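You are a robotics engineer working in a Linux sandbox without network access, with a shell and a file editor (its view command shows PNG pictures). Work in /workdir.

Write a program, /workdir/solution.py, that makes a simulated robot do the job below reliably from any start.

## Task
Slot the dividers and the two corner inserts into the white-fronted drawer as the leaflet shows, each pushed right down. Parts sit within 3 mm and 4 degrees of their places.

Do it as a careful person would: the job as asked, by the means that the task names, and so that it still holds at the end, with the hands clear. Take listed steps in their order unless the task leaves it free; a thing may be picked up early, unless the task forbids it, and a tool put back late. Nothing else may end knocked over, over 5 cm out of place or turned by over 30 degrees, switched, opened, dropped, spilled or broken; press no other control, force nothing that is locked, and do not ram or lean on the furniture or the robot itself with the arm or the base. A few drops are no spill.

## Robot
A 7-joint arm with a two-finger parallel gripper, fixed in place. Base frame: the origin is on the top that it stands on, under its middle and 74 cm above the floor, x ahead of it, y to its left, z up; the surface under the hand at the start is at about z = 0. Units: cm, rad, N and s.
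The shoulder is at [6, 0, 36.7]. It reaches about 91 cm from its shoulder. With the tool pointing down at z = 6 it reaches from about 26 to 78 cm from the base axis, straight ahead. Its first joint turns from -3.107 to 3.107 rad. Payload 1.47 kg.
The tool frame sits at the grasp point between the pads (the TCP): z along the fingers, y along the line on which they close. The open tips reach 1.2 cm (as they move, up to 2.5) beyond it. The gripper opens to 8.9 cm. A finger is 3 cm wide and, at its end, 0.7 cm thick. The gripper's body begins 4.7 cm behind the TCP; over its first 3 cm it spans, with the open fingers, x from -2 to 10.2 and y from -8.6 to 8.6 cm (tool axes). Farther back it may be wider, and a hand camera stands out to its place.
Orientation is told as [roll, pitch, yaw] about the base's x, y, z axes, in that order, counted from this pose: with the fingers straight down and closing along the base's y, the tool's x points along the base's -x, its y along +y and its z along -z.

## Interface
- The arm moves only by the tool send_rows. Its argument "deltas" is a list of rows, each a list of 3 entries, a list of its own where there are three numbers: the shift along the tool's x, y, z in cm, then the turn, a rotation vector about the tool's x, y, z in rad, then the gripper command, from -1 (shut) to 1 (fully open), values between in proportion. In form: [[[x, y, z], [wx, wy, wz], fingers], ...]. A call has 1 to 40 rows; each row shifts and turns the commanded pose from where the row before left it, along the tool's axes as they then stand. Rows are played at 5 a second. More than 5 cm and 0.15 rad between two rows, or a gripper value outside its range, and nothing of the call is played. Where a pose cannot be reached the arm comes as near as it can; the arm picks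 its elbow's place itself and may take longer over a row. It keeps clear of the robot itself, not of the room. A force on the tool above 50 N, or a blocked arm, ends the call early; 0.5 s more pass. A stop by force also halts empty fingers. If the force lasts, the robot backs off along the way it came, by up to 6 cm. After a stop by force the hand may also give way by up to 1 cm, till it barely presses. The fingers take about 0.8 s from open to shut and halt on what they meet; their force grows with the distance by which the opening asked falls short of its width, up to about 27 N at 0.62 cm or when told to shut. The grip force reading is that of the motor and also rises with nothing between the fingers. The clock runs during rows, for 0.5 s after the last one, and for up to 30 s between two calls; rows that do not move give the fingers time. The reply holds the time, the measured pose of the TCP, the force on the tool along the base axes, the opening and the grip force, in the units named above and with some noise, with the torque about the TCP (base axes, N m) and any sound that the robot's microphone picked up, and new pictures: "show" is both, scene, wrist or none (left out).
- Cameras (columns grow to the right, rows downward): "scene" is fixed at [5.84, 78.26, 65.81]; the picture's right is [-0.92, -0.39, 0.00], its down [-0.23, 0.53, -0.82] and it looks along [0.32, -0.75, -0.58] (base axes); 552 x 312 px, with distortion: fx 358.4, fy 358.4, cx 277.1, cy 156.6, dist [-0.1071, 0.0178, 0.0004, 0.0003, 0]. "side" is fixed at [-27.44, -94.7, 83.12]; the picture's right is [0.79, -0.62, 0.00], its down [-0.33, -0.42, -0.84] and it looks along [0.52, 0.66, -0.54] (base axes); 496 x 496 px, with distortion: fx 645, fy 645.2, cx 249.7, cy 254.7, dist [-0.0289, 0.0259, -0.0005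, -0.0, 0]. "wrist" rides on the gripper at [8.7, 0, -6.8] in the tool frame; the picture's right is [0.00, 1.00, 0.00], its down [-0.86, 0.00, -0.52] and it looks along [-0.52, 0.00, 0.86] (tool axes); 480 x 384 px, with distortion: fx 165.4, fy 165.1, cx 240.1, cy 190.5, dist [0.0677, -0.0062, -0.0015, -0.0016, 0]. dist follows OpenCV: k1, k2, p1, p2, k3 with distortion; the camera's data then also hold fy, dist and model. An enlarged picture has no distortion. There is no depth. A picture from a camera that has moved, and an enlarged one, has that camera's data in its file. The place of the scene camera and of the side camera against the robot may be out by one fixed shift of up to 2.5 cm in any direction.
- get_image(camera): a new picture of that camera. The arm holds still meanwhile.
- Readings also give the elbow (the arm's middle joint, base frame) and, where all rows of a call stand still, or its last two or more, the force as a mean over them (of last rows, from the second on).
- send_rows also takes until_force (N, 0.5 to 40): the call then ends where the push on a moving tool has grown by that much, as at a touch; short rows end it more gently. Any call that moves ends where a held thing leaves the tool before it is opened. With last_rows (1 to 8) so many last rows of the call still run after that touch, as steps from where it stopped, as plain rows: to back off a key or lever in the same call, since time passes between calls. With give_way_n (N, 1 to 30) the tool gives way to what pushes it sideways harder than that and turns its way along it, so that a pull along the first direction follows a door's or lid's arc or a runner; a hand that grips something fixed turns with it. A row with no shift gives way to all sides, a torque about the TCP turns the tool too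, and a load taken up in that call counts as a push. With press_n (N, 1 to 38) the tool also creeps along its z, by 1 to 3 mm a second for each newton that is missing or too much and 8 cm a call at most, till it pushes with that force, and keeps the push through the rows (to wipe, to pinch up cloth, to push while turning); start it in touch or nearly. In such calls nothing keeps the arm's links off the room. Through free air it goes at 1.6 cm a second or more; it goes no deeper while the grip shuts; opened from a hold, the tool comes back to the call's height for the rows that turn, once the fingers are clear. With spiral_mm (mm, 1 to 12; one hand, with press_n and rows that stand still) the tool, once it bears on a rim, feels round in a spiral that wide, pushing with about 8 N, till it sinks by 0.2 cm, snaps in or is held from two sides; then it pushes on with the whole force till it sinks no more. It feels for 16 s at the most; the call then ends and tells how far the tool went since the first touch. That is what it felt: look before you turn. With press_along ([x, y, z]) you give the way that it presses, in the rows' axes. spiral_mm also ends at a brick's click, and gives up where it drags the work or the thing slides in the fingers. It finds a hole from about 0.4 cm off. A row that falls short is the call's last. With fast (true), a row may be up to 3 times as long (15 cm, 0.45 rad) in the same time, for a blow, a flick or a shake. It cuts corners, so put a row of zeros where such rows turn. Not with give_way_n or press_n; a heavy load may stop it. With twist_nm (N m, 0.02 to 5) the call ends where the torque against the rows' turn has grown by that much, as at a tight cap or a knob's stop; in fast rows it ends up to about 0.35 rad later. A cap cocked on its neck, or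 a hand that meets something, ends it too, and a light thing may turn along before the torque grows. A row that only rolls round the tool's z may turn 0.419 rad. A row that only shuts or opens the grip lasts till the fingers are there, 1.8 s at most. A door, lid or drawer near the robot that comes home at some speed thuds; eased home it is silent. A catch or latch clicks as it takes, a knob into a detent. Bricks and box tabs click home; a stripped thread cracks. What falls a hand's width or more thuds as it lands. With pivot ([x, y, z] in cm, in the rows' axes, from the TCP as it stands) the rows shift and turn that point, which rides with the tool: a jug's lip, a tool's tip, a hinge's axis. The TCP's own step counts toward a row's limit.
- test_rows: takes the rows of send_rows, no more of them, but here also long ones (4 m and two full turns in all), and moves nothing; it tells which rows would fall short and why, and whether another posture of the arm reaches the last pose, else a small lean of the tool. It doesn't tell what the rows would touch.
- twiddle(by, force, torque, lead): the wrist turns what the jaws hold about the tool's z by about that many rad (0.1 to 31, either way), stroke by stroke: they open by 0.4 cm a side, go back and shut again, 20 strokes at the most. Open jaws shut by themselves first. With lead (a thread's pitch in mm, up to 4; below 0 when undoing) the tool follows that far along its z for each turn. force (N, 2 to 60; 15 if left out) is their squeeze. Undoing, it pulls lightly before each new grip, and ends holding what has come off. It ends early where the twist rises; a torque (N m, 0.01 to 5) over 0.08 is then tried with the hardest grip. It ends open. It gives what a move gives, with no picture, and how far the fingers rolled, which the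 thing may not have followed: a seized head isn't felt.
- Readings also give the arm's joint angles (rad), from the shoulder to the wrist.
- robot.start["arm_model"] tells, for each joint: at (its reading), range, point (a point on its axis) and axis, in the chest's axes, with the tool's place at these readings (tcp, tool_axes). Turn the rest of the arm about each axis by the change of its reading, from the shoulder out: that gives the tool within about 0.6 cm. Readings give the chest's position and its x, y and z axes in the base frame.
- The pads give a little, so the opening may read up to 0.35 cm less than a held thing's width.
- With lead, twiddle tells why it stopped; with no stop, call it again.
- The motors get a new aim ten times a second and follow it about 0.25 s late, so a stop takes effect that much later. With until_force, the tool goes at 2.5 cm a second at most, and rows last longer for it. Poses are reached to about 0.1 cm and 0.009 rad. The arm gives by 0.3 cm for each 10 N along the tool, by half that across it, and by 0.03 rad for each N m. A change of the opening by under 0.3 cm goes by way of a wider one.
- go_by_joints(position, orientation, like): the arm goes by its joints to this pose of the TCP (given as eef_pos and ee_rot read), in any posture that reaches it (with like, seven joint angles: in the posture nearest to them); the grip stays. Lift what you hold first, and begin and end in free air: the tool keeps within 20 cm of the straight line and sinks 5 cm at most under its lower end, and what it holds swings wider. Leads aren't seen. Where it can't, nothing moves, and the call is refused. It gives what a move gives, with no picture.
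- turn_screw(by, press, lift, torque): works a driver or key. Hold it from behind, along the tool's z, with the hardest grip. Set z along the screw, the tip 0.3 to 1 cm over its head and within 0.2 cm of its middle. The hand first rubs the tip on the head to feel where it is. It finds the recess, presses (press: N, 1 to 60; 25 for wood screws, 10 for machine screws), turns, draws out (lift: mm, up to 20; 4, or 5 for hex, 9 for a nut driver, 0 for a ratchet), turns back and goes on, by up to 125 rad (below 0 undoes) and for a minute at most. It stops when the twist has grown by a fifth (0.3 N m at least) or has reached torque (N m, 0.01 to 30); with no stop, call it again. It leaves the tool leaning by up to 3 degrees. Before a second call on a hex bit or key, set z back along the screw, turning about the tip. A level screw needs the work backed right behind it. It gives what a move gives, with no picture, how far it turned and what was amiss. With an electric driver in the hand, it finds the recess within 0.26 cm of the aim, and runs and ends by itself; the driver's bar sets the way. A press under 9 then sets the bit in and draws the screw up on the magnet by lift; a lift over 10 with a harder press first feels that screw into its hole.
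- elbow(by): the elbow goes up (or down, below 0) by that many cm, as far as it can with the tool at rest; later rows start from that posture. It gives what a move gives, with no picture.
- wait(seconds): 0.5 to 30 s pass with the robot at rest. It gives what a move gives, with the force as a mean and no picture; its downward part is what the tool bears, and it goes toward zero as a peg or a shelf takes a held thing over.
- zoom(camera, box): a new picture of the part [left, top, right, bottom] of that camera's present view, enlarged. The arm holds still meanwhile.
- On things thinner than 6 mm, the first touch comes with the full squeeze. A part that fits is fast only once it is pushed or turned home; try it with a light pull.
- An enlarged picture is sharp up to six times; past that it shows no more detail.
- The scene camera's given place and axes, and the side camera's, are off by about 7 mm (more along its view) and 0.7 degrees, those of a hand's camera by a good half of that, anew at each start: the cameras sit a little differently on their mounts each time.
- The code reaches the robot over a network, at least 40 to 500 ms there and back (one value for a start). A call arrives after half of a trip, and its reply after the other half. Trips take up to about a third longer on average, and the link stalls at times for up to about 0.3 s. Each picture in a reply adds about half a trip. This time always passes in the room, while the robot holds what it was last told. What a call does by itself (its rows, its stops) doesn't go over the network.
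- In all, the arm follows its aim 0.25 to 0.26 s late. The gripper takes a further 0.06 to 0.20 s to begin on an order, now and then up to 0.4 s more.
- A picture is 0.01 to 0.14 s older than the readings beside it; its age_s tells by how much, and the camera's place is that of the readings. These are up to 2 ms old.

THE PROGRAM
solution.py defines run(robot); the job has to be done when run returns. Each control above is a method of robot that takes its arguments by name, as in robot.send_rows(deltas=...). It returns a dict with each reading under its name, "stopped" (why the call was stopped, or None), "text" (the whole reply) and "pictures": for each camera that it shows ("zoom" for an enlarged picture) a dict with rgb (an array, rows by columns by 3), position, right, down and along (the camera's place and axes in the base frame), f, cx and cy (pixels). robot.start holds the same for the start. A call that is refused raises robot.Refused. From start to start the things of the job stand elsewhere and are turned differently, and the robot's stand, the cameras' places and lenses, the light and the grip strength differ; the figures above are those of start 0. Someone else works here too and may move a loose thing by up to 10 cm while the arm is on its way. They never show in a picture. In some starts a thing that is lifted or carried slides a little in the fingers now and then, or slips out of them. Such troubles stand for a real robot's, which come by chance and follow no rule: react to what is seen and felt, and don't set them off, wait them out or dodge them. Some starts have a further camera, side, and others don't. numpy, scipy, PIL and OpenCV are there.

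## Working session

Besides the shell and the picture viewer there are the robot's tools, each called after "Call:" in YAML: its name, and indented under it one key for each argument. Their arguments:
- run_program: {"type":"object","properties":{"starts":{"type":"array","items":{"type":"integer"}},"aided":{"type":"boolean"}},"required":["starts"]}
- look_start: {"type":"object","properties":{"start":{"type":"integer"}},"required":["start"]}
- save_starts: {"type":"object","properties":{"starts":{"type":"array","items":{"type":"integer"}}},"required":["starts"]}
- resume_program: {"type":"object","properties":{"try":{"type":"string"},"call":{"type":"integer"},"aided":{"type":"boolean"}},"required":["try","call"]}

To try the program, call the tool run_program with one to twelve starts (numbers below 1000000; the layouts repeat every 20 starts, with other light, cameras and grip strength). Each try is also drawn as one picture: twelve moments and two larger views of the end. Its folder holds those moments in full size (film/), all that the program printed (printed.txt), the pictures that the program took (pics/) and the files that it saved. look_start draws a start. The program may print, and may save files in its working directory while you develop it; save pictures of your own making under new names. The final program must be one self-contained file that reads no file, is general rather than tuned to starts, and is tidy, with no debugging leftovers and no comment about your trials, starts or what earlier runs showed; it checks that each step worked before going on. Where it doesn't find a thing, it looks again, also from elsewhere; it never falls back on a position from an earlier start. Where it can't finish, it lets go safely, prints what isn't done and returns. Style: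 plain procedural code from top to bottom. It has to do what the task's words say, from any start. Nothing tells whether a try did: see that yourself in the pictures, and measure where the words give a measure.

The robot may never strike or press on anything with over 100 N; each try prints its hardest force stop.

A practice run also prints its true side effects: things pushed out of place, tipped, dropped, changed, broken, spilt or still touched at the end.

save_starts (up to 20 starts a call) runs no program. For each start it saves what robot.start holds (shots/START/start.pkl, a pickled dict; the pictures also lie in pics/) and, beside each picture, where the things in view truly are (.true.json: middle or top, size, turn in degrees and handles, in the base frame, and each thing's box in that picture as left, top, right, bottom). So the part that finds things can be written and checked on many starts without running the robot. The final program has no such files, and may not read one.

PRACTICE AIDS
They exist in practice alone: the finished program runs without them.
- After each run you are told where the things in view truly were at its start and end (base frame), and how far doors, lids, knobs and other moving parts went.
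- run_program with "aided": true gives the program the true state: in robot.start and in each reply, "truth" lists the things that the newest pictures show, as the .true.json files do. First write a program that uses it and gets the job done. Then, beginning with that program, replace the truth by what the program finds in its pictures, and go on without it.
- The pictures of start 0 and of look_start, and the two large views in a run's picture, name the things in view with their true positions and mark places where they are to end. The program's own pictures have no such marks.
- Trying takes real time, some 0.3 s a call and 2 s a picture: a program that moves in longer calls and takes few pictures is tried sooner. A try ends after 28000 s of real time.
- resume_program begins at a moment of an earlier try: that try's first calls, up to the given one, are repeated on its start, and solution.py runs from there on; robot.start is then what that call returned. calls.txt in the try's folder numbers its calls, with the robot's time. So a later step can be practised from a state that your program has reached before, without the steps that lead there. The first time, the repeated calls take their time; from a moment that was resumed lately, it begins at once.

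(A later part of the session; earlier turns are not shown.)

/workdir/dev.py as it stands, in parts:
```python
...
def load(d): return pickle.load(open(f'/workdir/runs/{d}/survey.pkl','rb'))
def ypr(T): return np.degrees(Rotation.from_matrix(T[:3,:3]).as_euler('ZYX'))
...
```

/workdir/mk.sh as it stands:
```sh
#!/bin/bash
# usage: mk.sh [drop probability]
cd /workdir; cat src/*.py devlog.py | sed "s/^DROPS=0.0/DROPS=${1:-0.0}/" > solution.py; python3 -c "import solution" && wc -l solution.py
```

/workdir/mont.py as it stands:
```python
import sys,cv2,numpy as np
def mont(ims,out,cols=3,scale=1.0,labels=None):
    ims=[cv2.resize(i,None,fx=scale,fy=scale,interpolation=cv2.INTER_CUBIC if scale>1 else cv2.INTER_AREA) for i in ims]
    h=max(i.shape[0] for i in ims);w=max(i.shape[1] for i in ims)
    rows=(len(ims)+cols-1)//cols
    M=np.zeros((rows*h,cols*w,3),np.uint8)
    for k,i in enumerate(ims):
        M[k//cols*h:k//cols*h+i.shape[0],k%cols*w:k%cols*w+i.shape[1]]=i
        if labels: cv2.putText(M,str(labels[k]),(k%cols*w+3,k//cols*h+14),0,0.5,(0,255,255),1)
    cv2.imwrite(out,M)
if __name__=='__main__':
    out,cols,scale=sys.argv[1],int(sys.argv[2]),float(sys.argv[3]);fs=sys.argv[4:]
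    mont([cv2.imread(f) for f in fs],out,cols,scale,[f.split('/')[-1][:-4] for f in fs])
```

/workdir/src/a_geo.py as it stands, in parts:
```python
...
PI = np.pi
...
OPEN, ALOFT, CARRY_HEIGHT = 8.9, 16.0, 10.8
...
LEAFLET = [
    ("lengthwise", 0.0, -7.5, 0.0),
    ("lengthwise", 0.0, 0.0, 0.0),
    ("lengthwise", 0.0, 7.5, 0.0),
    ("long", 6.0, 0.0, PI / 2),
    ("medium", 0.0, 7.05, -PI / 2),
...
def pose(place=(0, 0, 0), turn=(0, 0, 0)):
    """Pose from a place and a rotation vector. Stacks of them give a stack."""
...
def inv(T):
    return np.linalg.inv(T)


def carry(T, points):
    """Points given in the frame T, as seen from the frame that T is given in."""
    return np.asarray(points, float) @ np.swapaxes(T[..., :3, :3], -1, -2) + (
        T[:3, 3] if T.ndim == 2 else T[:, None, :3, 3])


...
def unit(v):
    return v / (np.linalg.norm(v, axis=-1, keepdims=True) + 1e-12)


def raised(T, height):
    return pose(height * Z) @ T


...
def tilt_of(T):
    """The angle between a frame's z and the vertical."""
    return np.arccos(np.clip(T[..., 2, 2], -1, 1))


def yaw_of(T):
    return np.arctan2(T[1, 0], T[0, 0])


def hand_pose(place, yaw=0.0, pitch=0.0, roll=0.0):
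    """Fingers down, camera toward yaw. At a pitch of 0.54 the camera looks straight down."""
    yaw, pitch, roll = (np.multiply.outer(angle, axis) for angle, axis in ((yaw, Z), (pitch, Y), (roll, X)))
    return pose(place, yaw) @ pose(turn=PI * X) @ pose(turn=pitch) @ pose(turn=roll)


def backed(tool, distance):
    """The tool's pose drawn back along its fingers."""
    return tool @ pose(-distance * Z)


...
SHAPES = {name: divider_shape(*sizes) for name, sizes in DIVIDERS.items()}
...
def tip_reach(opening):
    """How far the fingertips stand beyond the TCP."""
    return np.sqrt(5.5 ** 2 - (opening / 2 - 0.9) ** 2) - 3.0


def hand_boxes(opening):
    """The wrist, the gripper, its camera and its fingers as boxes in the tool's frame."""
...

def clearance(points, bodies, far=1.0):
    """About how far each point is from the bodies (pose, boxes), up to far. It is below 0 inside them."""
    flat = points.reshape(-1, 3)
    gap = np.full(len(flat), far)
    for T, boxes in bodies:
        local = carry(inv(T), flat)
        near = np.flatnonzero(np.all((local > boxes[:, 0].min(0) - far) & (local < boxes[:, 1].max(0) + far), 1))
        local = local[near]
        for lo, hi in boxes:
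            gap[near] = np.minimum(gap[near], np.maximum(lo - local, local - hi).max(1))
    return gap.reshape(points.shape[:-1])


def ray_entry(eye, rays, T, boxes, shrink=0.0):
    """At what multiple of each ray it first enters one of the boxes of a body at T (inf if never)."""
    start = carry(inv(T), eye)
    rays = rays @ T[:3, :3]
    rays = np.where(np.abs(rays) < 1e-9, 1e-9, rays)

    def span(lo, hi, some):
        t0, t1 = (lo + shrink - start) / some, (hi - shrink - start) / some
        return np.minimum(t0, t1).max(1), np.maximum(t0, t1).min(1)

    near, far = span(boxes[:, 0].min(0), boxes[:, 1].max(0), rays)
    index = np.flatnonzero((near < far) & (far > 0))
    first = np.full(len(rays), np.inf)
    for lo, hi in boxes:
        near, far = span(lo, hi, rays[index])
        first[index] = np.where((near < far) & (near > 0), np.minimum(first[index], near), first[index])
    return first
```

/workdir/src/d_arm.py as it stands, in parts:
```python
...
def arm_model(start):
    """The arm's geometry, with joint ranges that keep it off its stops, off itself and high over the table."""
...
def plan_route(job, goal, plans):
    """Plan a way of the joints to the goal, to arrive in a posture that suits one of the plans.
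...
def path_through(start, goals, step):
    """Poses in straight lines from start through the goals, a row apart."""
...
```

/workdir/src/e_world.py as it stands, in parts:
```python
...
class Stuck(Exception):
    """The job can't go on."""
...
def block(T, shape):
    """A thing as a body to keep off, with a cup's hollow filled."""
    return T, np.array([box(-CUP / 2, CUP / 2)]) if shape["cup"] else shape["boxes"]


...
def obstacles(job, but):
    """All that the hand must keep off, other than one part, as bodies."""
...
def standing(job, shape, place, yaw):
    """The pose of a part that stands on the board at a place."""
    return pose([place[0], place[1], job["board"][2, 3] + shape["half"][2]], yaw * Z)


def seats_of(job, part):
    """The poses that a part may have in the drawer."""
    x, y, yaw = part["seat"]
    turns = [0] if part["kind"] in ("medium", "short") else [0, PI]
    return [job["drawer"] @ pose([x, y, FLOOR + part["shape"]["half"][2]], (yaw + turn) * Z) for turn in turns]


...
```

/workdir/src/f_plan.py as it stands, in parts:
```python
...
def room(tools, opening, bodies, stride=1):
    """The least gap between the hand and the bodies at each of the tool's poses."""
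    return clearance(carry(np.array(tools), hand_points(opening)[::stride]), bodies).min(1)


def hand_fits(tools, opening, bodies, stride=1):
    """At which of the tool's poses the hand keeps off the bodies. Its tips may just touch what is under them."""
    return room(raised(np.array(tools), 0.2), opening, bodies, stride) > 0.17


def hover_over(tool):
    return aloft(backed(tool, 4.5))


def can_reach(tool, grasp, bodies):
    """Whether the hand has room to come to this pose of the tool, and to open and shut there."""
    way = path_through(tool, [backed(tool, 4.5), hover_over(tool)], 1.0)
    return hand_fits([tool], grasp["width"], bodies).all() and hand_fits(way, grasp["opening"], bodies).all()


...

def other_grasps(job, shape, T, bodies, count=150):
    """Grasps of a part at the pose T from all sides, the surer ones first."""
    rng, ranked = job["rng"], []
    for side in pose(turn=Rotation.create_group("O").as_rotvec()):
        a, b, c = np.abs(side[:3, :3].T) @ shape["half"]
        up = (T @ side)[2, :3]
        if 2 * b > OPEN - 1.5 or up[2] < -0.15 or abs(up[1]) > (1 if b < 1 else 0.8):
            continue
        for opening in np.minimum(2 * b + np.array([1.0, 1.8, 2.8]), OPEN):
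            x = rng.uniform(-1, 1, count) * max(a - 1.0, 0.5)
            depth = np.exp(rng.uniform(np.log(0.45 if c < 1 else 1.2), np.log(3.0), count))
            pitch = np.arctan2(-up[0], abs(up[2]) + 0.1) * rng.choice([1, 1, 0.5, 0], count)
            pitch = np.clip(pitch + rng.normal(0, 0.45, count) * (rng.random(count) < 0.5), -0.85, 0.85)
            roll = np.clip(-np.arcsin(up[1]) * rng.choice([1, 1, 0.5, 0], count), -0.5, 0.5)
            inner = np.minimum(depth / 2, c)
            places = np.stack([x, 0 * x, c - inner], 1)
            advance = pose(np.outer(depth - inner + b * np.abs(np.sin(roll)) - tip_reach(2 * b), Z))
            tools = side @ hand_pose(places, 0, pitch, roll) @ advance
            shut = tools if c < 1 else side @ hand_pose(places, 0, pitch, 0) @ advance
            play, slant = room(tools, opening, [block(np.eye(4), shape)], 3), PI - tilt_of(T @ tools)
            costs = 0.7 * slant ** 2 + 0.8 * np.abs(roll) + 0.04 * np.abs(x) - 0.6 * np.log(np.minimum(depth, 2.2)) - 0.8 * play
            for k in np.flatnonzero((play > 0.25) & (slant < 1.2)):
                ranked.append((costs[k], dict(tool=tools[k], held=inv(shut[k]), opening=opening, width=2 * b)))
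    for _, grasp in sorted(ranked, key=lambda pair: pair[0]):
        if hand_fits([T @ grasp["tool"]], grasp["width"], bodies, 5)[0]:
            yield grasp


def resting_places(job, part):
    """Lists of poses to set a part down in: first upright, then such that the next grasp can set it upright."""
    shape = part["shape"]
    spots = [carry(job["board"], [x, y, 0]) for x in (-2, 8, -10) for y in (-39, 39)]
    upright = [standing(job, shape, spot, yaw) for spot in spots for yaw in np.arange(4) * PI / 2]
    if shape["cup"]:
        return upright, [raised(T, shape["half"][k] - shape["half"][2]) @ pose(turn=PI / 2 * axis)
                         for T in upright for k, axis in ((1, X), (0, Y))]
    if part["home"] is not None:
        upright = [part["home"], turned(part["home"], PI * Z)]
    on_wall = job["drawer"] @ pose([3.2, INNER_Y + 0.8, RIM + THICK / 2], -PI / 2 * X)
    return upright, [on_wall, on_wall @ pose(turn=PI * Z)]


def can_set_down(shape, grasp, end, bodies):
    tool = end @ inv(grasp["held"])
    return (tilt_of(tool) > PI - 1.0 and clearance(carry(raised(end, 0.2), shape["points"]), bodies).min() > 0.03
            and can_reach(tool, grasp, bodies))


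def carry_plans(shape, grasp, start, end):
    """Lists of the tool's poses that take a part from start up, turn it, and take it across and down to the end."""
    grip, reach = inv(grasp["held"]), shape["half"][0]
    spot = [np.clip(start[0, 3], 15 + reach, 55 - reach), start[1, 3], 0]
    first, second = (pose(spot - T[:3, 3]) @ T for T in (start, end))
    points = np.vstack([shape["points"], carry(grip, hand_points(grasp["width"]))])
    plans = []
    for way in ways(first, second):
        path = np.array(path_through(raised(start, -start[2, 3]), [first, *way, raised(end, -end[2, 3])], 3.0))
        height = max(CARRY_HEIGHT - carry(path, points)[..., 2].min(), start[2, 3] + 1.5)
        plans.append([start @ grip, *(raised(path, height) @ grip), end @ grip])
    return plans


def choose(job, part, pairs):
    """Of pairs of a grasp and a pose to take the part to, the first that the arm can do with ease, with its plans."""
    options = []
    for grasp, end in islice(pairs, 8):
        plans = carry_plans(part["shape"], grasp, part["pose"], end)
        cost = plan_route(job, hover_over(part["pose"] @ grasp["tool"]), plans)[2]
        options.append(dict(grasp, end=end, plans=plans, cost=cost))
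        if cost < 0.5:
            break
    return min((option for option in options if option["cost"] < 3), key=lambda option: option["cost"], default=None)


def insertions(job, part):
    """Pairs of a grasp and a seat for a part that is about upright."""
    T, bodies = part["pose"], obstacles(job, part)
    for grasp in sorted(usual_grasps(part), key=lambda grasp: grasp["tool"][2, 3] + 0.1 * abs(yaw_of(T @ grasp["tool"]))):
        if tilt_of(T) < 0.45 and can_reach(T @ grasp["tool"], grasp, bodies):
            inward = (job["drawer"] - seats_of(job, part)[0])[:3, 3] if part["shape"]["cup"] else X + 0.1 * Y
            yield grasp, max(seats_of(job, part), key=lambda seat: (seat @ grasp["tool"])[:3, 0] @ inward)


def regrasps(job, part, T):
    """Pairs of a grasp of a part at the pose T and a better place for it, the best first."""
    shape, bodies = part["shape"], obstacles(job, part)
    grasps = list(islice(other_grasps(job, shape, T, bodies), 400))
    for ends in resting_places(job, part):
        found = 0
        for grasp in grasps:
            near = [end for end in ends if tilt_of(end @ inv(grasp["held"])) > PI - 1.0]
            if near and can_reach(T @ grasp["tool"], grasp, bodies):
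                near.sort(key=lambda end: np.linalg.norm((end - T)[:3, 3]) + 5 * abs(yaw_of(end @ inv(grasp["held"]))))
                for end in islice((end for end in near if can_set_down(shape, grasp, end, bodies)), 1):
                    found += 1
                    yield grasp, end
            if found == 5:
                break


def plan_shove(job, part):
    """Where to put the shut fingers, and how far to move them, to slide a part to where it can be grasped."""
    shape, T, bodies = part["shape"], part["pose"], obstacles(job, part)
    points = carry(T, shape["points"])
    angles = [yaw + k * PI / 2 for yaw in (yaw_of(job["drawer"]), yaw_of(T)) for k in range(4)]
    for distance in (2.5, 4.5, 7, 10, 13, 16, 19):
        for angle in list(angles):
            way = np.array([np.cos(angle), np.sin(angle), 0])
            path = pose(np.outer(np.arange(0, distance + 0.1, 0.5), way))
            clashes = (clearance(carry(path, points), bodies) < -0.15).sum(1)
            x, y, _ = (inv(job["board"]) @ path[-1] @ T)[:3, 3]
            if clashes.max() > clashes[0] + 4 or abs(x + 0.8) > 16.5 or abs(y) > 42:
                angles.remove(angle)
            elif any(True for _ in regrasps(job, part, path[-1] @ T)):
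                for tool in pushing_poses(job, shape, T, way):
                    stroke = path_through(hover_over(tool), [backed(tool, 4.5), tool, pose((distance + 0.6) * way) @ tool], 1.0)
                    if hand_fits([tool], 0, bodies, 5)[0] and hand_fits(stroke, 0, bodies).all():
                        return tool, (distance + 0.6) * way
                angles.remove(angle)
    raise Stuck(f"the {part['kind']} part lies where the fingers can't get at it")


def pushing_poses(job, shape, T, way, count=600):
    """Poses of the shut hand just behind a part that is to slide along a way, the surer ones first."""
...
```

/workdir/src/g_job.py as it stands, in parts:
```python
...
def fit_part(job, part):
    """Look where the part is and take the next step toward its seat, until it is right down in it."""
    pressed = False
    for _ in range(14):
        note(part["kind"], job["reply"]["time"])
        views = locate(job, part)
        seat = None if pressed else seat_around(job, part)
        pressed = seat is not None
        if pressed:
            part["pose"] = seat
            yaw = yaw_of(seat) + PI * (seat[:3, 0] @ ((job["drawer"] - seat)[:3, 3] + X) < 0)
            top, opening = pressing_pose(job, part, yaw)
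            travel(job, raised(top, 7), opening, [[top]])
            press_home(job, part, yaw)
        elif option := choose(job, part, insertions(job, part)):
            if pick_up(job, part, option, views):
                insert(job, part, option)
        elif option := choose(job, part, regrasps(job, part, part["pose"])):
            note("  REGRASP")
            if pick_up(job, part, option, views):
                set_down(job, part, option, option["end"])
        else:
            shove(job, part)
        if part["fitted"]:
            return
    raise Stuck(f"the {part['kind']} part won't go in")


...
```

```bash
cd /workdir && cat > t26.py <<'E'
from dev import *
s=pickle.load(open('shots/0/start.pkl','rb'))
def mkjob(yc,n):
    D=pose([34.3,yc,0.92])
    job=dict(reply=dict(s,**{'joint angles':[0,-0.5,0,2.6,0,0.6,0]}),aim=hand_pose([38,yc,17]),arm=arm_model(s),board=D,drawer=D,rng=np.random.default_rng(0),shunned=[],parts=[])
    homes=[(33.5,22.8),(33.5,28),(33.5,33.2),(33.5,-22.8),(26.7,-28),(26.7,-33.2),(44,-28),(44,-33.2),(42,-40),(44,39)]
    for k,((kind,*seat),(x,y)) in enumerate(zip(LEAFLET,homes)):
        sh=SHAPES[kind];T=standing(job,sh,[x,yc+y],0)
        p=dict(kind=kind,shape=sh,pose=T,home=T,seat=seat,fitted=k<n,settled=False);job['parts'].append(p)
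        if k<n: p['pose']=seats_of(job,p)[0]
    return job,job['parts'][n]
def E(p,y,pi,r): return pose(p,Rotation.from_euler('ZYX',[y,pi,r],degrees=True).as_rotvec())
cases=[('lean wall',-8,4,E([28.4,-26.0,3.4],2,0,-31)),('flat perp',-8,6,E([48,-33,1.22],90,0,90)),('flat rails',-8,5,E([27,-36,2.22],80,0,-90)),
('long on grid',2,3,E([36,-4,7.55],85,0,90)),('on wall',2,0,None),('on wall',-18,3,None),('on wall',-8,7,None),('cup side',-13,8,E([40,-50,3.62],30,0,90)),('cup side2',2,9,E([40,41,4.32],30,90,0)),('cup down',-8,8,E([42,-47,4.02],30,0,180)),
('lw rails',-3,1,E([33,21,2.22],5,0,90)),('lw near wall',-3,1,E([33,17,2.22],0,0,90)),('medium ramp',-8,5,E([28,-29,4.9],90,-28,90))]
if __name__=='__main__':
  for name,yc,n,T in cases:
    if len(sys.argv)>1 and sys.argv[1] not in name: continue
    job,part=mkjob(yc,n);part['pose']=T if T is not None else resting_places(job,part)[1][0];t0=time.time()
    print('==',name,part['kind'],'clear',clearance(carry(part['pose'],part['shape']['points']),obstacles(job,part)).min().round(2))
    o=choose(job,part,insertions(job,part)) or choose(job,part,regrasps(job,part,part['pose']))
    if o:
        t=part['pose']@o['tool'];e=o['end']@inv(o['held'])
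        print('  grasp',o['tool'][:3,3].round(1),o['width'],o['opening'],'slant',np.degrees(PI-tilt_of(t)).round(),'tip',carry(t,[0,0,tip_reach(o['width'])]).round(2),'yaw',ypr(t)[0].round(),'-> end',o['end'][:3,3].round(1),ypr(o['end']).round(),'slant',np.degrees(PI-tilt_of(e)).round(),'cost',round(o['cost'],2),len(o['plans'][0]))
    else:
        try:
            tool,shift=plan_shove(job,part);print('  shove',tool[:3,3].round(1),ypr(tool).round(),shift)
        except Stuck as e: print('  ',e)
    print('  time',round(time.time()-t0,1))
E
python3 t26.py
```

```text
== lean wall medium clear -0.75
  shove [ 39.1 -26.2   4. ] [-90.   0. 180.] [-5.1  0.   0. ]
  time 37.1
== flat perp short clear -0.29
   the short part lies where the fingers can't get at it
  time 97.0
== flat rails medium clear -0.0
  grasp [-0.2 -1.9 -0. ] 5.500000000000003 8.300000000000002 slant 0.0 tip [ 26.96 -36.21   1.9 ] yaw -100.0 -> end [37.5  7.8  8.2] [  0.   0. -90.] slant 0.0 cost 0.26 32
  time 18.7
== long on grid long clear -0.55
  grasp [ 1.2 -0.2  0. ] 5.5 8.3 slant 2.0 tip [36.1  -2.88  5.19] yaw 85.0 -> end [37.5 17.8  8.2] [180.   0.  90.] slant 2.0 cost 0.15 26
  time 4.9
== on wall lengthwise clear 0.0
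  grasp [ 0.  -0.1  0. ] 5.5000000000000036 8.300000000000004 slant 0.0 tip [37.53 17.8   6.1 ] yaw 180.0 -> end [37.5 17.8  8.2] [  0.   0. -90.] slant 0.0 cost 0.11 6
  time 4.2
== on wall long clear 0.0
  grasp [ 0.  -0.1  0. ] 5.5000000000000036 8.300000000000004 slant 0.0 tip [37.53 -2.2   6.1 ] yaw 180.0 -> end [37.5 -2.2  8.2] [  0.   0. -90.] slant 0.0 cost 0.13 6
  time 7.2
== on wall short clear 0.0
  grasp [ 0.  -0.1  0. ] 5.500000000000002 8.3 slant 0.0 tip [37.51  7.8   6.1 ] yaw 180.0 -> end [37.5  7.8  8.2] [  0.   0. -90.] slant 0.0 cost 0.12 6
  time 6.1
== cup side teal clear -0.34
  grasp [-0.   2.3  0. ] 6.800000000000002 8.9 slant 0.0 tip [ 40.   -50.     3.98] yaw -60.0 -> end [ 42.3 -52.    3.6] [90.  0. 90.] slant 0.0 cost 0.12 15
  time 2.6
== cup side2 white clear 0.0
  grasp [-2.9 -0.   0. ] 5.400000000000003 8.200000000000003 slant 0.0 tip [40.   41.    5.02] yaw -150.0 -> end [42.3 41.   4.3] [180.  90.   0.] slant 0.0 cost 0.14 27
  time 3.9
== cup down teal clear -0.0
  shove [ 41.1 -53.3   5.9] [-90.   0. 180.] [ 0.  19.6  0. ]
  time 100.6
== lw rails lengthwise clear -0.0
  grasp [ 4.8  1.9 -0. ] 5.5 7.3 slant 0.0 tip [37.77 21.42  1.95] yaw 5.0 -> end [37.5 12.8  8.2] [180.   0.  90.] slant 0.0 cost 0.16 34
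  time 18.0
== lw near wall lengthwise clear -0.15
  shove [18.9 16.6  3.8] [ 90.   6. 180.] [7.6 0.  0. ]
  time 153.5
== medium ramp medium clear -0.55
  grasp [0.5 0.1 0. ] 5.500000000000003 8.300000000000002 slant 7.0 tip [ 28.   -28.4    3.06] yaw -90.0 -> end [37.5  7.8  8.2] [180.   0.  90.] slant 21.0 cost 0.54 31
  time 12.7<sys>:0: UserWarning: Gimbal lock detected. Setting third angle to zero since it is not possible to uniquely determine all angles.
```

```bash
cd /workdir && python3 - <<'E'
def sub(f,a,b,n=1):
    s=open(f).read();assert s.count(a)>=1,(f,a);open(f,'w').write(s.replace(a,b,n))
def between(f,a,b,new):
    s=open(f).read();i=s.index(a);j=s.index(b,i);open(f,'w').write(s[:i]+new+s[j:])
between('src/a_geo.py','def clearance(','def ray_entry(','''def clearance(points, bodies, far=1.0):
    """About how far each point is from the bodies (pose, boxes), up to far. It is below 0 inside them."""
    flat = points.reshape(-1, 3)
    gap, (x, y, z) = np.full(len(flat), far), flat.T.copy()
    for T, boxes in bodies:
        lo, hi = boxes[:, 0].min(0), boxes[:, 1].max(0)
        middle, reach = carry(T, (lo + hi) / 2), np.abs(T[:3, :3]) @ ((hi - lo) / 2 + far)
        near = np.flatnonzero((z < middle[2] + reach[2]) & (abs(y - middle[1]) < reach[1]) & (abs(x - middle[0]) < reach[0]))
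        if len(near):
            local = carry(inv(T), flat[near]).T.copy()
            gaps = [np.maximum(lo[:, None] - local, local - hi[:, None]).max(0) for lo, hi in boxes]
            gap[near] = np.minimum(gap[near], np.min(gaps, 0))
    return gap.reshape(points.shape[:-1])


''')
f='src/f_plan.py'
between(f,'def other_grasps(','def resting_places(','''def other_grasps(job, shape, T, count=150):
    """Grasps from all sides of a part that lies as in the pose T, the surer ones first."""
    rng, ranked = job["rng"], []
    for side in pose(turn=Rotation.create_group("O").as_rotvec()):
        a, b, c = np.round(np.abs(side[:3, :3].T) @ shape["half"], 2)
        up = (T @ side)[2, :3]
        if 2 * b > OPEN - 1.5 or up[2] < -0.15 or abs(up[1]) > (1 if b < 1 else 0.8):
            continue
        for opening in np.minimum(2 * b + np.array([1.0, 1.8, 2.8]), OPEN):
            x = rng.uniform(-1, 1, count) * max(a - 1.0, 0.5)
            depth = np.exp(rng.uniform(np.log(0.45 if c < 1 else 1.2), np.log(3.0), count))
            pitch = np.arctan2(-up[0], abs(up[2]) + 0.1) * rng.choice([1, 1, 0.5, 0], count)
            pitch = np.clip(pitch + rng.normal(0, 0.45, count) * (rng.random(count) < 0.5), -0.85, 0.85)
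            roll = np.clip(-np.arcsin(up[1]) * rng.choice([1, 1, 0.5, 0], count), -0.5, 0.5)
            inner = np.minimum(depth / 2, c)
            places = np.stack([x, 0 * x, c - inner], 1)
            advance = pose(np.outer(depth - inner + b * np.abs(np.sin(roll)) - tip_reach(2 * b), Z))
            tools = side @ hand_pose(places, 0, pitch, roll) @ advance
            held = inv(tools if c < 1 else side @ hand_pose(places, 0, pitch, 0) @ advance)
            play, slant = room(tools, opening, [block(np.eye(4), shape)], 3), slant_of(T @ tools)
            costs = 0.7 * slant ** 2 + 0.8 * abs(roll) + 0.04 * abs(x) - 0.6 * np.log(np.minimum(depth, 2.2)) - 0.8 * play
            ranked += [(costs[k], dict(tool=tools[k], held=held[k], opening=opening, width=2 * b))
                       for k in np.flatnonzero((play > 0.25) & (slant < 1.2))]
    return [grasp for _, grasp in sorted(ranked, key=lambda pair: pair[0])]


def sift(grasps, T, bodies):
    """The grasps of a part at the pose T for which, at a first look, the hand has room."""
    for key in ("width", "opening"):
        sizes, tools = np.array([grasp[key] for grasp in grasps]), np.array([grasp["tool"] for grasp in grasps])
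        keep = np.zeros(len(grasps), bool)
        for size in set(sizes):
            keep[sizes == size] = hand_fits(T @ tools[sizes == size], size, bodies, 7)
        grasps = [grasp for grasp, fits in zip(grasps, keep) if fits]
    return grasps


''')
between(f,'def can_set_down(','def carry_plans(','''def can_set_down(shape, grasp, end, bodies):
    tool = end @ inv(grasp["held"])
    return (slant_of(tool) < 1.0 and clearance(carry(raised(end, 0.2), shape["points"]), bodies).min() > 0.03
            and can_reach(tool, grasp, bodies))


''')
between(f,'def choose(','def insertions(','''def choose(job, part, T, pairs):
    """Of pairs of a grasp of a part at T and a pose to take it to, the first that is easy for the arm, with its plans."""
    options = []
    for grasp, end in islice(pairs, 10):
        plans = carry_plans(part["shape"], grasp, T, end)
        options.append(dict(grasp, end=end, plans=plans, cost=plan_route(job, hover_over(T @ grasp["tool"]), plans)[2]))
        if options[-1]["cost"] < 0.5:
            break
    return min((option for option in options if option["cost"] < 2), key=lambda option: option["cost"], default=None)


''')
between(f,'def regrasps(','def plan_shove(','''def regrasps(job, part, T, grasps, ends):
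    """Pairs of one of the grasps of a part at the pose T, and one of the ends that it can be set down in."""
    bodies = obstacles(job, part)
    grasps = [grasp for grasp in grasps if slant_of(ends @ inv(grasp["held"])).min() < 1.0]
    for grasp in sift(grasps, T, bodies)[:60]:
        if can_reach(T @ grasp["tool"], grasp, bodies):
            near = sorted(ends, key=lambda end: np.linalg.norm((end - T)[:3, 3]) + 5 * abs(yaw_of(end @ inv(grasp["held"]))))
            yield from islice(((grasp, end) for end in near if can_set_down(part["shape"], grasp, end, bodies)), 1)


def plan_regrasp(job, part, T, grasps):
    """A way to move a part from the pose T to a place where it is better to grasp, if there is one."""
    for ends in resting_places(job, part):
        if option := choose(job, part, T, regrasps(job, part, T, grasps, np.array(ends))):
            return option
    return None


''')
sub(f,'''    points = carry(T, shape["points"])
    angles =''','''    points, grasps = carry(T, shape["points"]), other_grasps(job, shape, T)
    angles =''')
sub(f,"elif any(True for _ in regrasps(job, part, path[-1] @ T)):","elif plan_regrasp(job, part, path[-1] @ T, grasps):")
sub('src/a_geo.py','''def yaw_of(T):''','''def slant_of(tool):
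    """The angle between the fingers and straight down."""
    return PI - tilt_of(tool)


def yaw_of(T):''')
f='src/g_job.py'
sub(f,'choose(job, part, insertions(job, part))','choose(job, part, part["pose"], insertions(job, part))')
sub(f,'choose(job, part, regrasps(job, part, part["pose"]))','plan_regrasp(job, part, part["pose"], other_grasps(job, part["shape"], part["pose"]))')
f='t26.py'
sub(f,"choose(job,part,insertions(job,part)) or choose(job,part,regrasps(job,part,part['pose']))","choose(job,part,part['pose'],insertions(job,part)) or plan_regrasp(job,part,part['pose'],other_grasps(job,part['shape'],part['pose']))")
sub(f,"E([28.4,-26.0,3.4],2,0,-31)","E([30.4,-26.0,3.4],0,0,-31)")
sub(f,"E([48,-33,1.22],90,0,90)","E([48,-31,2.22],90,0,90)")
E
python3 t26.py 2>&1 | grep -v Gimbal
```

```text
== lean wall medium clear -0.03
   the medium part lies where the fingers can't get at it
  time 7.8
== flat perp short clear -0.0
  grasp [-1.7  1.9  0. ] 5.5 8.3 slant 0.0 tip [ 48.   -32.73   1.9 ] yaw -90.0 -> end [37.5  7.8  8.2] [180.   0.  90.] slant 0.0 cost 0.12 32
  time 1.9
== flat rails medium clear -0.0
  grasp [-0.2 -1.9 -0. ] 5.5 8.3 slant 0.0 tip [ 26.96 -36.21   1.9 ] yaw -100.0 -> end [37.5  7.8  8.2] [  0.   0. -90.] slant 0.0 cost 0.26 32
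  time 2.5
== long on grid long clear -0.55
  grasp [ 1.2 -0.2  0. ] 5.5 8.3 slant 2.0 tip [36.1  -2.88  5.19] yaw 85.0 -> end [37.5 17.8  8.2] [180.   0.  90.] slant 2.0 cost 0.14 26
  time 3.0
== on wall lengthwise clear 0.0
  grasp [-0.6 -0.6  2.9] 0.6 3.4 slant 61.0 tip [36.87 18.58  7.68] yaw 0.0 -> end [33.5 24.8  3.7] [0. 0. 0.] slant 0.0 cost 0.48 21
  time 0.8
== on wall long clear 0.0
  grasp [-0.8 -0.6  2.9] 0.6 3.4 slant 61.0 tip [36.7  -1.42  7.68] yaw 0.0 -> end [ 33.5 -40.8   3.7] [0. 0. 0.] slant 0.0 cost 0.27 31
  time 0.9
== on wall short clear 0.0
  grasp [ 0.7 -0.6  2.8] 0.6 3.4 slant 61.0 tip [38.16  8.4   7.63] yaw 180.0 -> end [ 44.  -41.2   3.7] [180.   0.   0.] slant 0.0 cost 0.28 49
  time 1.9
== cup side teal clear -0.34
  grasp [-0.   2.3  0. ] 6.8 8.9 slant 0.0 tip [ 40.   -50.     3.98] yaw -60.0 -> end [ 42.3 -52.    3.6] [90.  0. 90.] slant 0.0 cost 0.12 15
  time 2.6
== cup side2 white clear 0.0
  grasp [-4.1  0.   0.4] 5.4 8.2 slant 34.0 tip [39.24 40.56  6.62] yaw 30.0 -> end [42.3 41.   4. ] [90.  0.  0.] slant 56.0 cost 0.64 21
  time 2.8
== cup down teal clear -0.0
  grasp [-0.8  0.  -3. ] 5.4 7.2 slant 33.0 tip [ 42.32 -46.82   5.17] yaw -150.0 -> end [ 42.3 -47.    4.3] [ 0. 90.  0.] slant 57.0 cost 0.17 29
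  time 3.0
== lw rails lengthwise clear -0.0
  grasp [ 4.8  1.9 -0. ] 5.5 7.3 slant 0.0 tip [37.77 21.42  1.95] yaw 5.0 -> end [37.5 12.8  8.2] [180.   0.  90.] slant 0.0 cost 0.16 34
  time 1.9
== lw near wall lengthwise clear -0.15
  shove [18.1 17.5  3.6] [  0.   0. 156.] [7.6 0.  0. ]
  time 16.2
== medium ramp medium clear -0.55
  grasp [0.5 0.1 0. ] 5.5 8.3 slant 7.0 tip [ 28.   -28.4    3.06] yaw -90.0 -> end [37.5  7.8  8.2] [180.   0.  90.] slant 21.0 cost 0.54 31
  time 11.3
```

```bash
cd /workdir && cat > t27.py <<'E'
from t26 import *
name,yc,n,T=cases[7]
job,part=mkjob(yc,n);part['pose']=T;bodies=obstacles(job,part)
g=other_grasps(job,part['shape'],T);ends=np.array(resting_places(job,part)[0])
g2=[x for x in g if slant_of(ends@inv(x['held'])).min()<1.0];g3=sift(g2,T,bodies)
print(len(g),len(g2),len(g3))
for x in g3[:12]:
    r=can_reach(T@x['tool'],x,bodies)
    print(x['width'],np.degrees(slant_of(T@x['tool'])).round(),np.degrees(slant_of(ends@inv(x['held'])).min()).round(),r,sum(can_set_down(part['shape'],x,e,bodies) for e in ends))
for gr,end in islice(regrasps(job,part,T,g,ends),5):
    print(end[:3,3],plan_route(job,hover_over(T@gr['tool']),carry_plans(part['shape'],gr,T,end))[2])
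name,yc,n,T=cases[0]
job,part=mkjob(yc,n);part['pose']=T;bodies=obstacles(job,part);g=other_grasps(job,part['shape'],T)
for d in (10,12,13,14):
    T2=pose(d*X)@T;print(d,(clearance(carry(T2,part['shape']['points']),bodies)<-0.15).sum(),len(sift(g,T2,bodies)),plan_regrasp(job,part,T2,g) is not None)
P=pushing_poses(job,part['shape'],T,X);print(len(P),hand_fits(P,0,bodies).sum())
E
python3 t27.py 2>&1 | grep -v Gimbal
```

```text
4526 755 563
6.8 41.0 49.0 True 16
6.8 41.0 49.0 True 18
6.8 41.0 49.0 True 16
6.8 41.0 49.0 True 18
6.8 41.0 49.0 True 18
6.8 41.0 49.0 True 18
6.8 41.0 49.0 True 18
6.8 41.0 49.0 True 18
6.8 41.0 49.0 True 16
6.8 41.0 49.0 True 18
6.8 41.0 49.0 True 16
6.8 41.0 49.0 True 16
[ 42.3  -52.     4.02] inf
[ 42.3  -52.     4.02] inf
[ 42.3  -52.     4.02] inf
[ 42.3  -52.     4.02] inf
[ 42.3  -52.     4.02] inf
10 0 0 False
12 0 4 True
13 0 12 True
14 0 19 True
101 0
```

```bash
cd /workdir && python3 - <<'E'
def sub(f,a,b,n=1):
    s=open(f).read();assert s.count(a)>=1,(f,a);open(f,'w').write(s.replace(a,b,n))
f='src/f_plan.py'
s=open(f).read();i=s.index('def plan_shove(')
s=s[:i]+'''def pushes(job, shape, T, way, bodies, count=5000):
    """Poses of the shut hand just behind a part that is to slide along a way, the surer ones first."""
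    rng, heading = job["rng"], pose(T[:3, 3], np.arctan2(way[1], way[0]) * Z)
    points = carry(inv(heading) @ T, shape["points"])
    rear = points[points[:, 0] < points[:, 0].min() + 2.5]
    tips = rng.uniform(rear.min(0) - [2.6, 1.6, 0.8], [rear[:, 0].min(), rear[:, 1].max() + 1.6, rear[:, 2].max()], (count, 3))
    pitch, roll = rng.normal(0, 0.3, (2, count)) * (rng.random((2, count)) < 0.5)
    tools = backed(hand_pose(tips, rng.integers(4, size=count) * PI / 2, pitch, roll), tip_reach(0))
    before, later = (clearance(carry(inv(pose(ahead * X) @ tools), rear), [(np.eye(4), hand_boxes(0))]).min(1)
                     for ahead in (0, 1.2))
    costs = 0.3 * abs(tips[:, 1]) + abs(pitch) + abs(roll) + 0.3 * tips[:, 2] + 2 * later
    tools = heading @ tools[[k for k in np.argsort(costs) if before[k] > 0.35 and later[k] < -0.3]]
    return tools[hand_fits(tools, 0, bodies, 3)]


def plan_shove(job, part):
    """Where to put the shut fingers, and how far to move them, to slide a part to where it can be grasped."""
    shape, T, bodies = part["shape"], part["pose"], obstacles(job, part)
    points, grasps = carry(T, shape["points"]), other_grasps(job, shape, T)
    angles = [yaw + k * PI / 2 for yaw in (yaw_of(job["drawer"]), yaw_of(T)) for k in range(4)]
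    for distance in (2.5, 4, 5.5, 7, 8.5, 10, 11.5, 13, 14.5, 16, 17.5, 19):
        for angle in list(angles):
            way = np.array([np.cos(angle), np.sin(angle), 0])
            path = pose(np.outer(np.arange(0, distance + 0.1, 0.5), way))
            clashes = (clearance(carry(path, points), bodies) < -0.15).sum(1)
            x, y, _ = (inv(job["board"]) @ path[-1] @ T)[:3, 3]
            if clashes.max() > clashes[0] + 4 or abs(x + 0.8) > 16.5 or abs(y) > 42:
                angles.remove(angle)
            elif plan_regrasp(job, part, path[-1] @ T, grasps):
                shift = (distance + 1.2) * way
                for tool in pushes(job, shape, T, way, bodies)[:30]:
                    stroke = path_through(hover_over(tool), [backed(tool, 4.5), tool, pose(shift) @ tool], 1.0)
                    if hand_fits(stroke, 0, bodies).all() and plan_route(job, stroke[0], [stroke])[2] < 2:
                        return tool, shift
                angles.remove(angle)
    raise Stuck(f"the {part['kind']} part lies where the fingers can't get at it")
'''
open(f,'w').write(s)
sub(f,'''        return upright, [raised(T, shape["half"][k] - shape["half"][2]) @ pose(turn=PI / 2 * axis)
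                         for T in upright for k, axis in ((1, X), (0, Y))]
''','''        lying = [raised(T, shape["half"][k] - shape["half"][2]) @ pose(turn=PI / 2 * axis)
                 for T in upright for k, axis in ((1, X), (0, Y))]
        return upright, [T for T in lying if T[:3, 2] @ unit(T[:3, 3]) < -0.5]
''')
sub(f,'''            ranked += [(costs[k], dict(tool=tools[k], held=held[k], opening=opening, width=2 * b))
                       for k in np.flatnonzero((play > 0.25) & (slant < 1.2))]
    return [grasp for _, grasp in sorted(ranked, key=lambda pair: pair[0])]
''','''            grasps += [dict(tool=tools[k], held=held[k], opening=opening, width=2 * b, cost=costs[k])
                       for k in np.flatnonzero((play > 0.25) & (slant < 1.2))]
    return grasps
''')
sub(f,'rng, ranked = job["rng"], []','rng, grasps = job["rng"], []')
sub(f,'"""Grasps from all sides of a part that lies as in the pose T, the surer ones first."""','"""Grasps from all sides of a part that lies as in the pose T. The surer ones cost less."""')
sub(f,'''    grasps = [grasp for grasp in grasps if slant_of(ends @ inv(grasp["held"])).min() < 1.0]
''','''    slants = np.array([slant_of(ends @ inv(grasp["held"])).min() for grasp in grasps])
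    grasps = [grasps[k] for k in np.argsort([grasp["cost"] for grasp in grasps] + 0.7 * slants ** 2) if slants[k] < 1.0]
''')
E
python3 t26.py 2>&1 | grep -v Gimbal; ./mk.sh 0.5
```

```text
== lean wall medium clear -0.03
   the medium part lies where the fingers can't get at it
  time 7.0
== flat perp short clear -0.0
  grasp [-1.7  1.9  0. ] 5.5 8.3 slant 0.0 tip [ 48.   -32.73   1.9 ] yaw -90.0 -> end [37.5  7.8  8.2] [180.   0.  90.] slant 0.0 cost 0.12 32
  time 1.3
== flat rails medium clear -0.0
  grasp [-0.2 -1.9 -0. ] 5.5 8.3 slant 0.0 tip [ 26.96 -36.21   1.9 ] yaw -100.0 -> end [37.5  7.8  8.2] [  0.   0. -90.] slant 0.0 cost 0.26 32
  time 1.9
== long on grid long clear -0.55
  grasp [ 1.2 -0.2  0. ] 5.5 8.3 slant 2.0 tip [36.1  -2.88  5.19] yaw 85.0 -> end [37.5 17.8  8.2] [180.   0.  90.] slant 2.0 cost 0.14 26
  time 3.1
== on wall lengthwise clear 0.0
  grasp [-0.6 -0.6  2.9] 0.6 3.4 slant 61.0 tip [36.87 18.58  7.68] yaw 0.0 -> end [33.5 24.8  3.7] [0. 0. 0.] slant 0.0 cost 0.48 21
  time 1.0
== on wall long clear 0.0
  grasp [-0.8 -0.6  2.9] 0.6 3.4 slant 61.0 tip [36.7  -1.42  7.68] yaw 0.0 -> end [ 33.5 -40.8   3.7] [0. 0. 0.] slant 0.0 cost 0.27 31
  time 0.9
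== on wall short clear 0.0
  grasp [ 0.7 -0.6  2.8] 0.6 3.4 slant 61.0 tip [38.16  8.4   7.63] yaw 180.0 -> end [ 44.  -41.2   3.7] [180.   0.   0.] slant 0.0 cost 0.28 49
  time 1.6
== cup side teal clear -0.34
  grasp [-0.   2.3  0. ] 6.8 8.9 slant 0.0 tip [ 40.   -50.     3.98] yaw -60.0 -> end [ 42.3 -52.    3.6] [180.   0.  90.] slant 0.0 cost 0.13 28
  time 3.8
== cup side2 white clear 0.0
  grasp [-4.1  0.   0.4] 5.4 8.2 slant 34.0 tip [39.24 40.56  6.62] yaw 30.0 -> end [42.3 41.   4. ] [90.  0.  0.] slant 56.0 cost 0.64 21
  time 2.7
== cup down teal clear -0.0
  grasp [-3.  -0.  -0.7] 5.4 8.2 slant 49.0 tip [ 40.81 -47.69   3.31] yaw 30.0 -> end [ 42.3 -47.    4.3] [180.  90.   0.] slant 41.0 cost 0.85 19
  time 4.9
== lw rails lengthwise clear -0.0
  grasp [ 4.8  1.9 -0. ] 5.5 7.3 slant 0.0 tip [37.77 21.42  1.95] yaw 5.0 -> end [37.5 12.8  8.2] [180.   0.  90.] slant 0.0 cost 0.16 34
  time 1.8
== lw near wall lengthwise clear -0.15
  shove [19.  16.6  4.4] [-90.  -2. 180.] [6.7 0.  0. ]
  time 12.5
== medium ramp medium clear -0.55
  grasp [ 0.6 -0.5 -0. ] 5.5 7.3 slant 14.0 tip [ 28.   -27.71   2.64] yaw -90.0 -> end [37.5  7.8  8.2] [180.   0.  90.] slant 14.0 cost 0.39 31
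  time 8.2
1515 solution.py
```

```bash
cd /workdir && cat > t27.py <<'E'
from t26 import *
name,yc,n,T=cases[0]
job,part=mkjob(yc,n);part['pose']=T;bodies=obstacles(job,part);g=other_grasps(job,part['shape'],T)
for d in (11.5,13,14.5):
    T2=pose(d*X)@T;print(d,(clearance(carry(T2,part['shape']['points']),bodies)<-0.15).sum(),len(sift(g,T2,bodies)),plan_regrasp(job,part,T2,g) is not None)
P=pushes(job,part['shape'],T,X,bodies);print(len(P))
for tool in P[:8]:
    stroke = path_through(hover_over(tool), [backed(tool, 4.5), tool, pose(14*X) @ tool], 1.0)
    print(tool[:3,3],ypr(tool).round(),hand_fits(stroke,0,bodies).all(),plan_route(job, stroke[0], [stroke])[2])
P=pushes(job,part['shape'],T,X,[]);print(len(P));print(P[:20,:3,3])
E
python3 t27.py 2>&1 | grep -v Gimbal
```

```text
11.5 0 0 False
13 0 12 True
14.5 8 29 True
4
[ 19.637 -27.698   4.029] [   0.    0. -152.] False 0.0774981055618649
[ 20.215 -27.582   4.951] [ -90.    8. -171.] True 0.4705861419727454
[ 20.011 -27.68    4.735] [ 90.   0. 168.] False 0.6568017553541787
[ 19.27  -27.969   3.954] [ -90.   11. -137.] False 0.7087024342694296
252
[[ 19.808 -26.22    2.939]
 [ 19.967 -26.41    2.52 ]
 [ 19.747 -25.403   2.581]
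 [ 19.873 -25.672   2.501]
 [ 20.165 -27.572   2.438]
 [ 19.764 -26.606   2.924]
 [ 19.767 -26.039   3.264]
 [ 19.613 -25.804   2.92 ]
 [ 19.966 -26.444   3.401]
 [ 19.582 -25.673   2.706]
 [ 20.028 -27.481   2.677]
 [ 20.03  -24.719   2.911]
 [ 19.696 -24.92    2.502]
 [ 19.731 -25.275   2.974]
 [ 19.548 -26.278   2.938]
 [ 20.024 -26.216   3.237]
 [ 20.038 -25.627   3.249]
 [ 19.848 -27.254   2.764]
 [ 19.762 -25.952   3.697]
 [ 20.018 -25.355   3.265]]
```

```bash
cd /workdir && python3 - <<'E'
def sub(f,a,b,n=1):
    s=open(f).read();assert s.count(a)>=1,(f,a);open(f,'w').write(s.replace(a,b,n))
f='src/f_plan.py'
sub(f,'''    tips = rng.uniform(rear.min(0) - [2.6, 1.6, 0.8], [rear[:, 0].min(), rear[:, 1].max() + 1.6, rear[:, 2].max()], (count, 3))
    pitch, roll = rng.normal(0, 0.3, (2, count)) * (rng.random((2, count)) < 0.5)
    tools = backed(hand_pose(tips, rng.integers(4, size=count) * PI / 2, pitch, roll), tip_reach(0))
''','''    quarters = rng.integers(4, size=count)
    tips = rng.uniform(rear.min(0) - [0, 1.6, 0.8], rear.max(0) + [0, 1.6, -0.3], (count, 3))
    tips[:, 0] = rear[:, 0].min() - np.where(quarters % 2, 0.75, 1.55) - rng.uniform(0.3, 1.0, count)
    pitch, roll = rng.normal(0, 0.25, (2, count)) * (rng.random((2, count)) < 0.4)
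    tools = backed(hand_pose(tips, quarters * PI / 2, pitch, roll), tip_reach(0))
''')
sub(f,'for ahead in (0, 1.2))','for ahead in (0, 1.5))')
sub(f,'count=5000','count=8000')
sub(f,'shift = (distance + 1.2) * way','shift = (distance + 0.7) * way')
E
python3 t26.py wall 2>&1 | grep -v Gimbal; ./mk.sh 0.6
```

```text
== lean wall medium clear -0.03
  shove [ 20.8 -27.3   5.2] [ 90.   0. 180.] [13.7  0.   0. ]
  time 8.5
== on wall lengthwise clear 0.0
  grasp [-0.6 -0.6  2.9] 0.6 3.4 slant 61.0 tip [36.87 18.58  7.68] yaw 0.0 -> end [33.5 24.8  3.7] [0. 0. 0.] slant 0.0 cost 0.48 21
  time 1.4
== on wall long clear 0.0
  grasp [-0.8 -0.6  2.9] 0.6 3.4 slant 61.0 tip [36.7  -1.42  7.68] yaw 0.0 -> end [ 33.5 -40.8   3.7] [0. 0. 0.] slant 0.0 cost 0.27 31
  time 1.6
== on wall short clear 0.0
  grasp [ 0.7 -0.6  2.8] 0.6 3.4 slant 61.0 tip [38.16  8.4   7.63] yaw 180.0 -> end [ 44.  -41.2   3.7] [180.   0.   0.] slant 0.0 cost 0.28 49
  time 2.6
== lw near wall lengthwise clear -0.15
  shove [19.4 17.   4.6] [-90.   0. 180.] [6.2 0.  0. ]
  time 16.6
1517 solution.py
```

Call:
run_program:
  starts: [21,32]
  aided: true

```text
start 21: the program ran to its end; ended at 111 s after 51 calls; force stops 0; side effects: dv run0 is still touched; picture: runs/016_start21/film.png
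truly, at the start (base frame, cm): lengthwise divider middle [33.5, 4.8, 3.7], turned 0.0 degrees; lengthwise divider middle [33.5, 10.0, 3.7], turned 0.0 degrees; lengthwise divider middle [33.5, 15.2, 3.7], turned 0.0 degrees; long cross divider middle [33.5, -40.8, 3.7], turned 0.0 degrees; medium cross divider middle [26.7, -46.0, 3.7], turned 0.0 degrees; medium cross divider middle [26.7, -51.2, 3.7], turned 0.0 degrees; short cross divider middle [44.0, -46.0, 3.7], turned 0.0 degrees; short cross divider middle [44.0, -51.2, 3.7], turned 0.0 degrees; corner insert middle [47.0, 21.6, 4.0], turned -124.0 degrees; corner insert middle [35.6, -60.6, 4.0], turned 99.0 degrees; maple drawer box middle [33.5, -18.0, 5.0], turned -90.0 degrees; drawer job board middle [33.5, -18.0, 1.0], turned -90.0 degrees; drawer leaflet middle [61.8, -18.0, 13.3], turned -90.0 degrees
truly, at the end (base frame, cm): lengthwise divider middle [33.5, 4.7, 5.0], turned 0.0 degrees; lengthwise divider middle [33.5, 10.0, 3.7], turned 0.0 degrees; lengthwise divider middle [33.5, 15.2, 3.7], turned 0.0 degrees; long cross divider middle [33.5, -40.8, 3.7], turned 0.0 degrees; medium cross divider middle [26.7, -46.0, 3.7], turned 0.0 degrees; medium cross divider middle [26.7, -51.2, 3.7], turned 0.0 degrees; short cross divider middle [44.0, -46.0, 3.7], turned 0.0 degrees; short cross divider middle [44.0, -51.2, 3.7], turned 0.0 degrees; corner insert middle [47.0, 21.6, 4.0], turned -124.0 degrees; corner insert middle [35.6, -60.6, 4.0], turned 99.0 degrees; maple drawer box middle [33.5, -18.0, 5.0], turned -90.0 degrees; drawer job board middle [33.5, -18.0, 1.0], turned -90.0 degrees; drawer leaflet middle [61.8, -18.0, 13.3], turned -90.0 degrees; crew t-shirt middle [23.0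, 41.7, 4.6]; washing tray middle [37.0, 43.5, 2.5], turned -90.0 degrees; crew t-shirt middle [50.9, 45.3, 4.6]
CRASH

start 32: the program ran to its end; ended at 123 s after 53 calls; force stops 0; side effects: dv run0 is still touched; picture: runs/016_start32/film.png
truly, at the start (base frame, cm): lengthwise divider middle [33.5, 19.8, 3.7], turned 0.0 degrees; lengthwise divider middle [33.5, 25.0, 3.7], turned 0.0 degrees; lengthwise divider middle [33.5, 30.2, 3.7], turned 0.0 degrees; long cross divider middle [33.5, -25.8, 3.7], turned 0.0 degrees; medium cross divider middle [26.7, -31.0, 3.7], turned 0.0 degrees; medium cross divider middle [26.7, -36.2, 3.7], turned 0.0 degrees; short cross divider middle [44.0, -31.0, 3.7], turned 0.0 degrees; short cross divider middle [44.0, -36.2, 3.7], turned 0.0 degrees; corner insert middle [36.2, 38.6, 4.0], turned -167.0 degrees; corner insert middle [36.9, -41.5, 4.0], turned 161.0 degrees; drawer leaflet middle [62.4, -4.3, 13.3], turned -89.0 degrees; maple drawer box middle [33.5, -3.0, 5.0], turned -90.0 degrees; drawer job board middle [33.5, -3.0, 1.0], turned -90.0 degrees
truly, at the end (base frame, cm): lengthwise divider middle [33.5, 19.9, 5.1], turned 0.0 degrees; lengthwise divider middle [33.5, 25.0, 3.7], turned 0.0 degrees; lengthwise divider middle [33.5, 30.2, 3.7], turned 0.0 degrees; long cross divider middle [33.5, -25.8, 3.7], turned 0.0 degrees; medium cross divider middle [26.7, -31.0, 3.7], turned 0.0 degrees; medium cross divider middle [26.7, -36.2, 3.7], turned 0.0 degrees; short cross divider middle [44.0, -31.0, 3.7], turned 0.0 degrees; short cross divider middle [44.0, -36.2, 3.7], turned 0.0 degrees; corner insert middle [36.2, 38.6, 4.0], turned -167.0 degrees; corner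 insert middle [36.9, -41.5, 4.0], turned 161.0 degrees; maple drawer box middle [33.5, -3.0, 5.0], turned -90.0 degrees; drawer job board middle [33.5, -3.0, 1.0], turned -90.0 degrees; drawer leaflet middle [62.4, -4.3, 13.3], turned -89.0 degrees; crew t-shirt middle [23.0, 56.7, 4.6]; washing tray middle [37.0, 58.5, 2.5], turned -90.0 degrees; crew t-shirt middle [50.9, 60.3, 4.6]
CRASH
```

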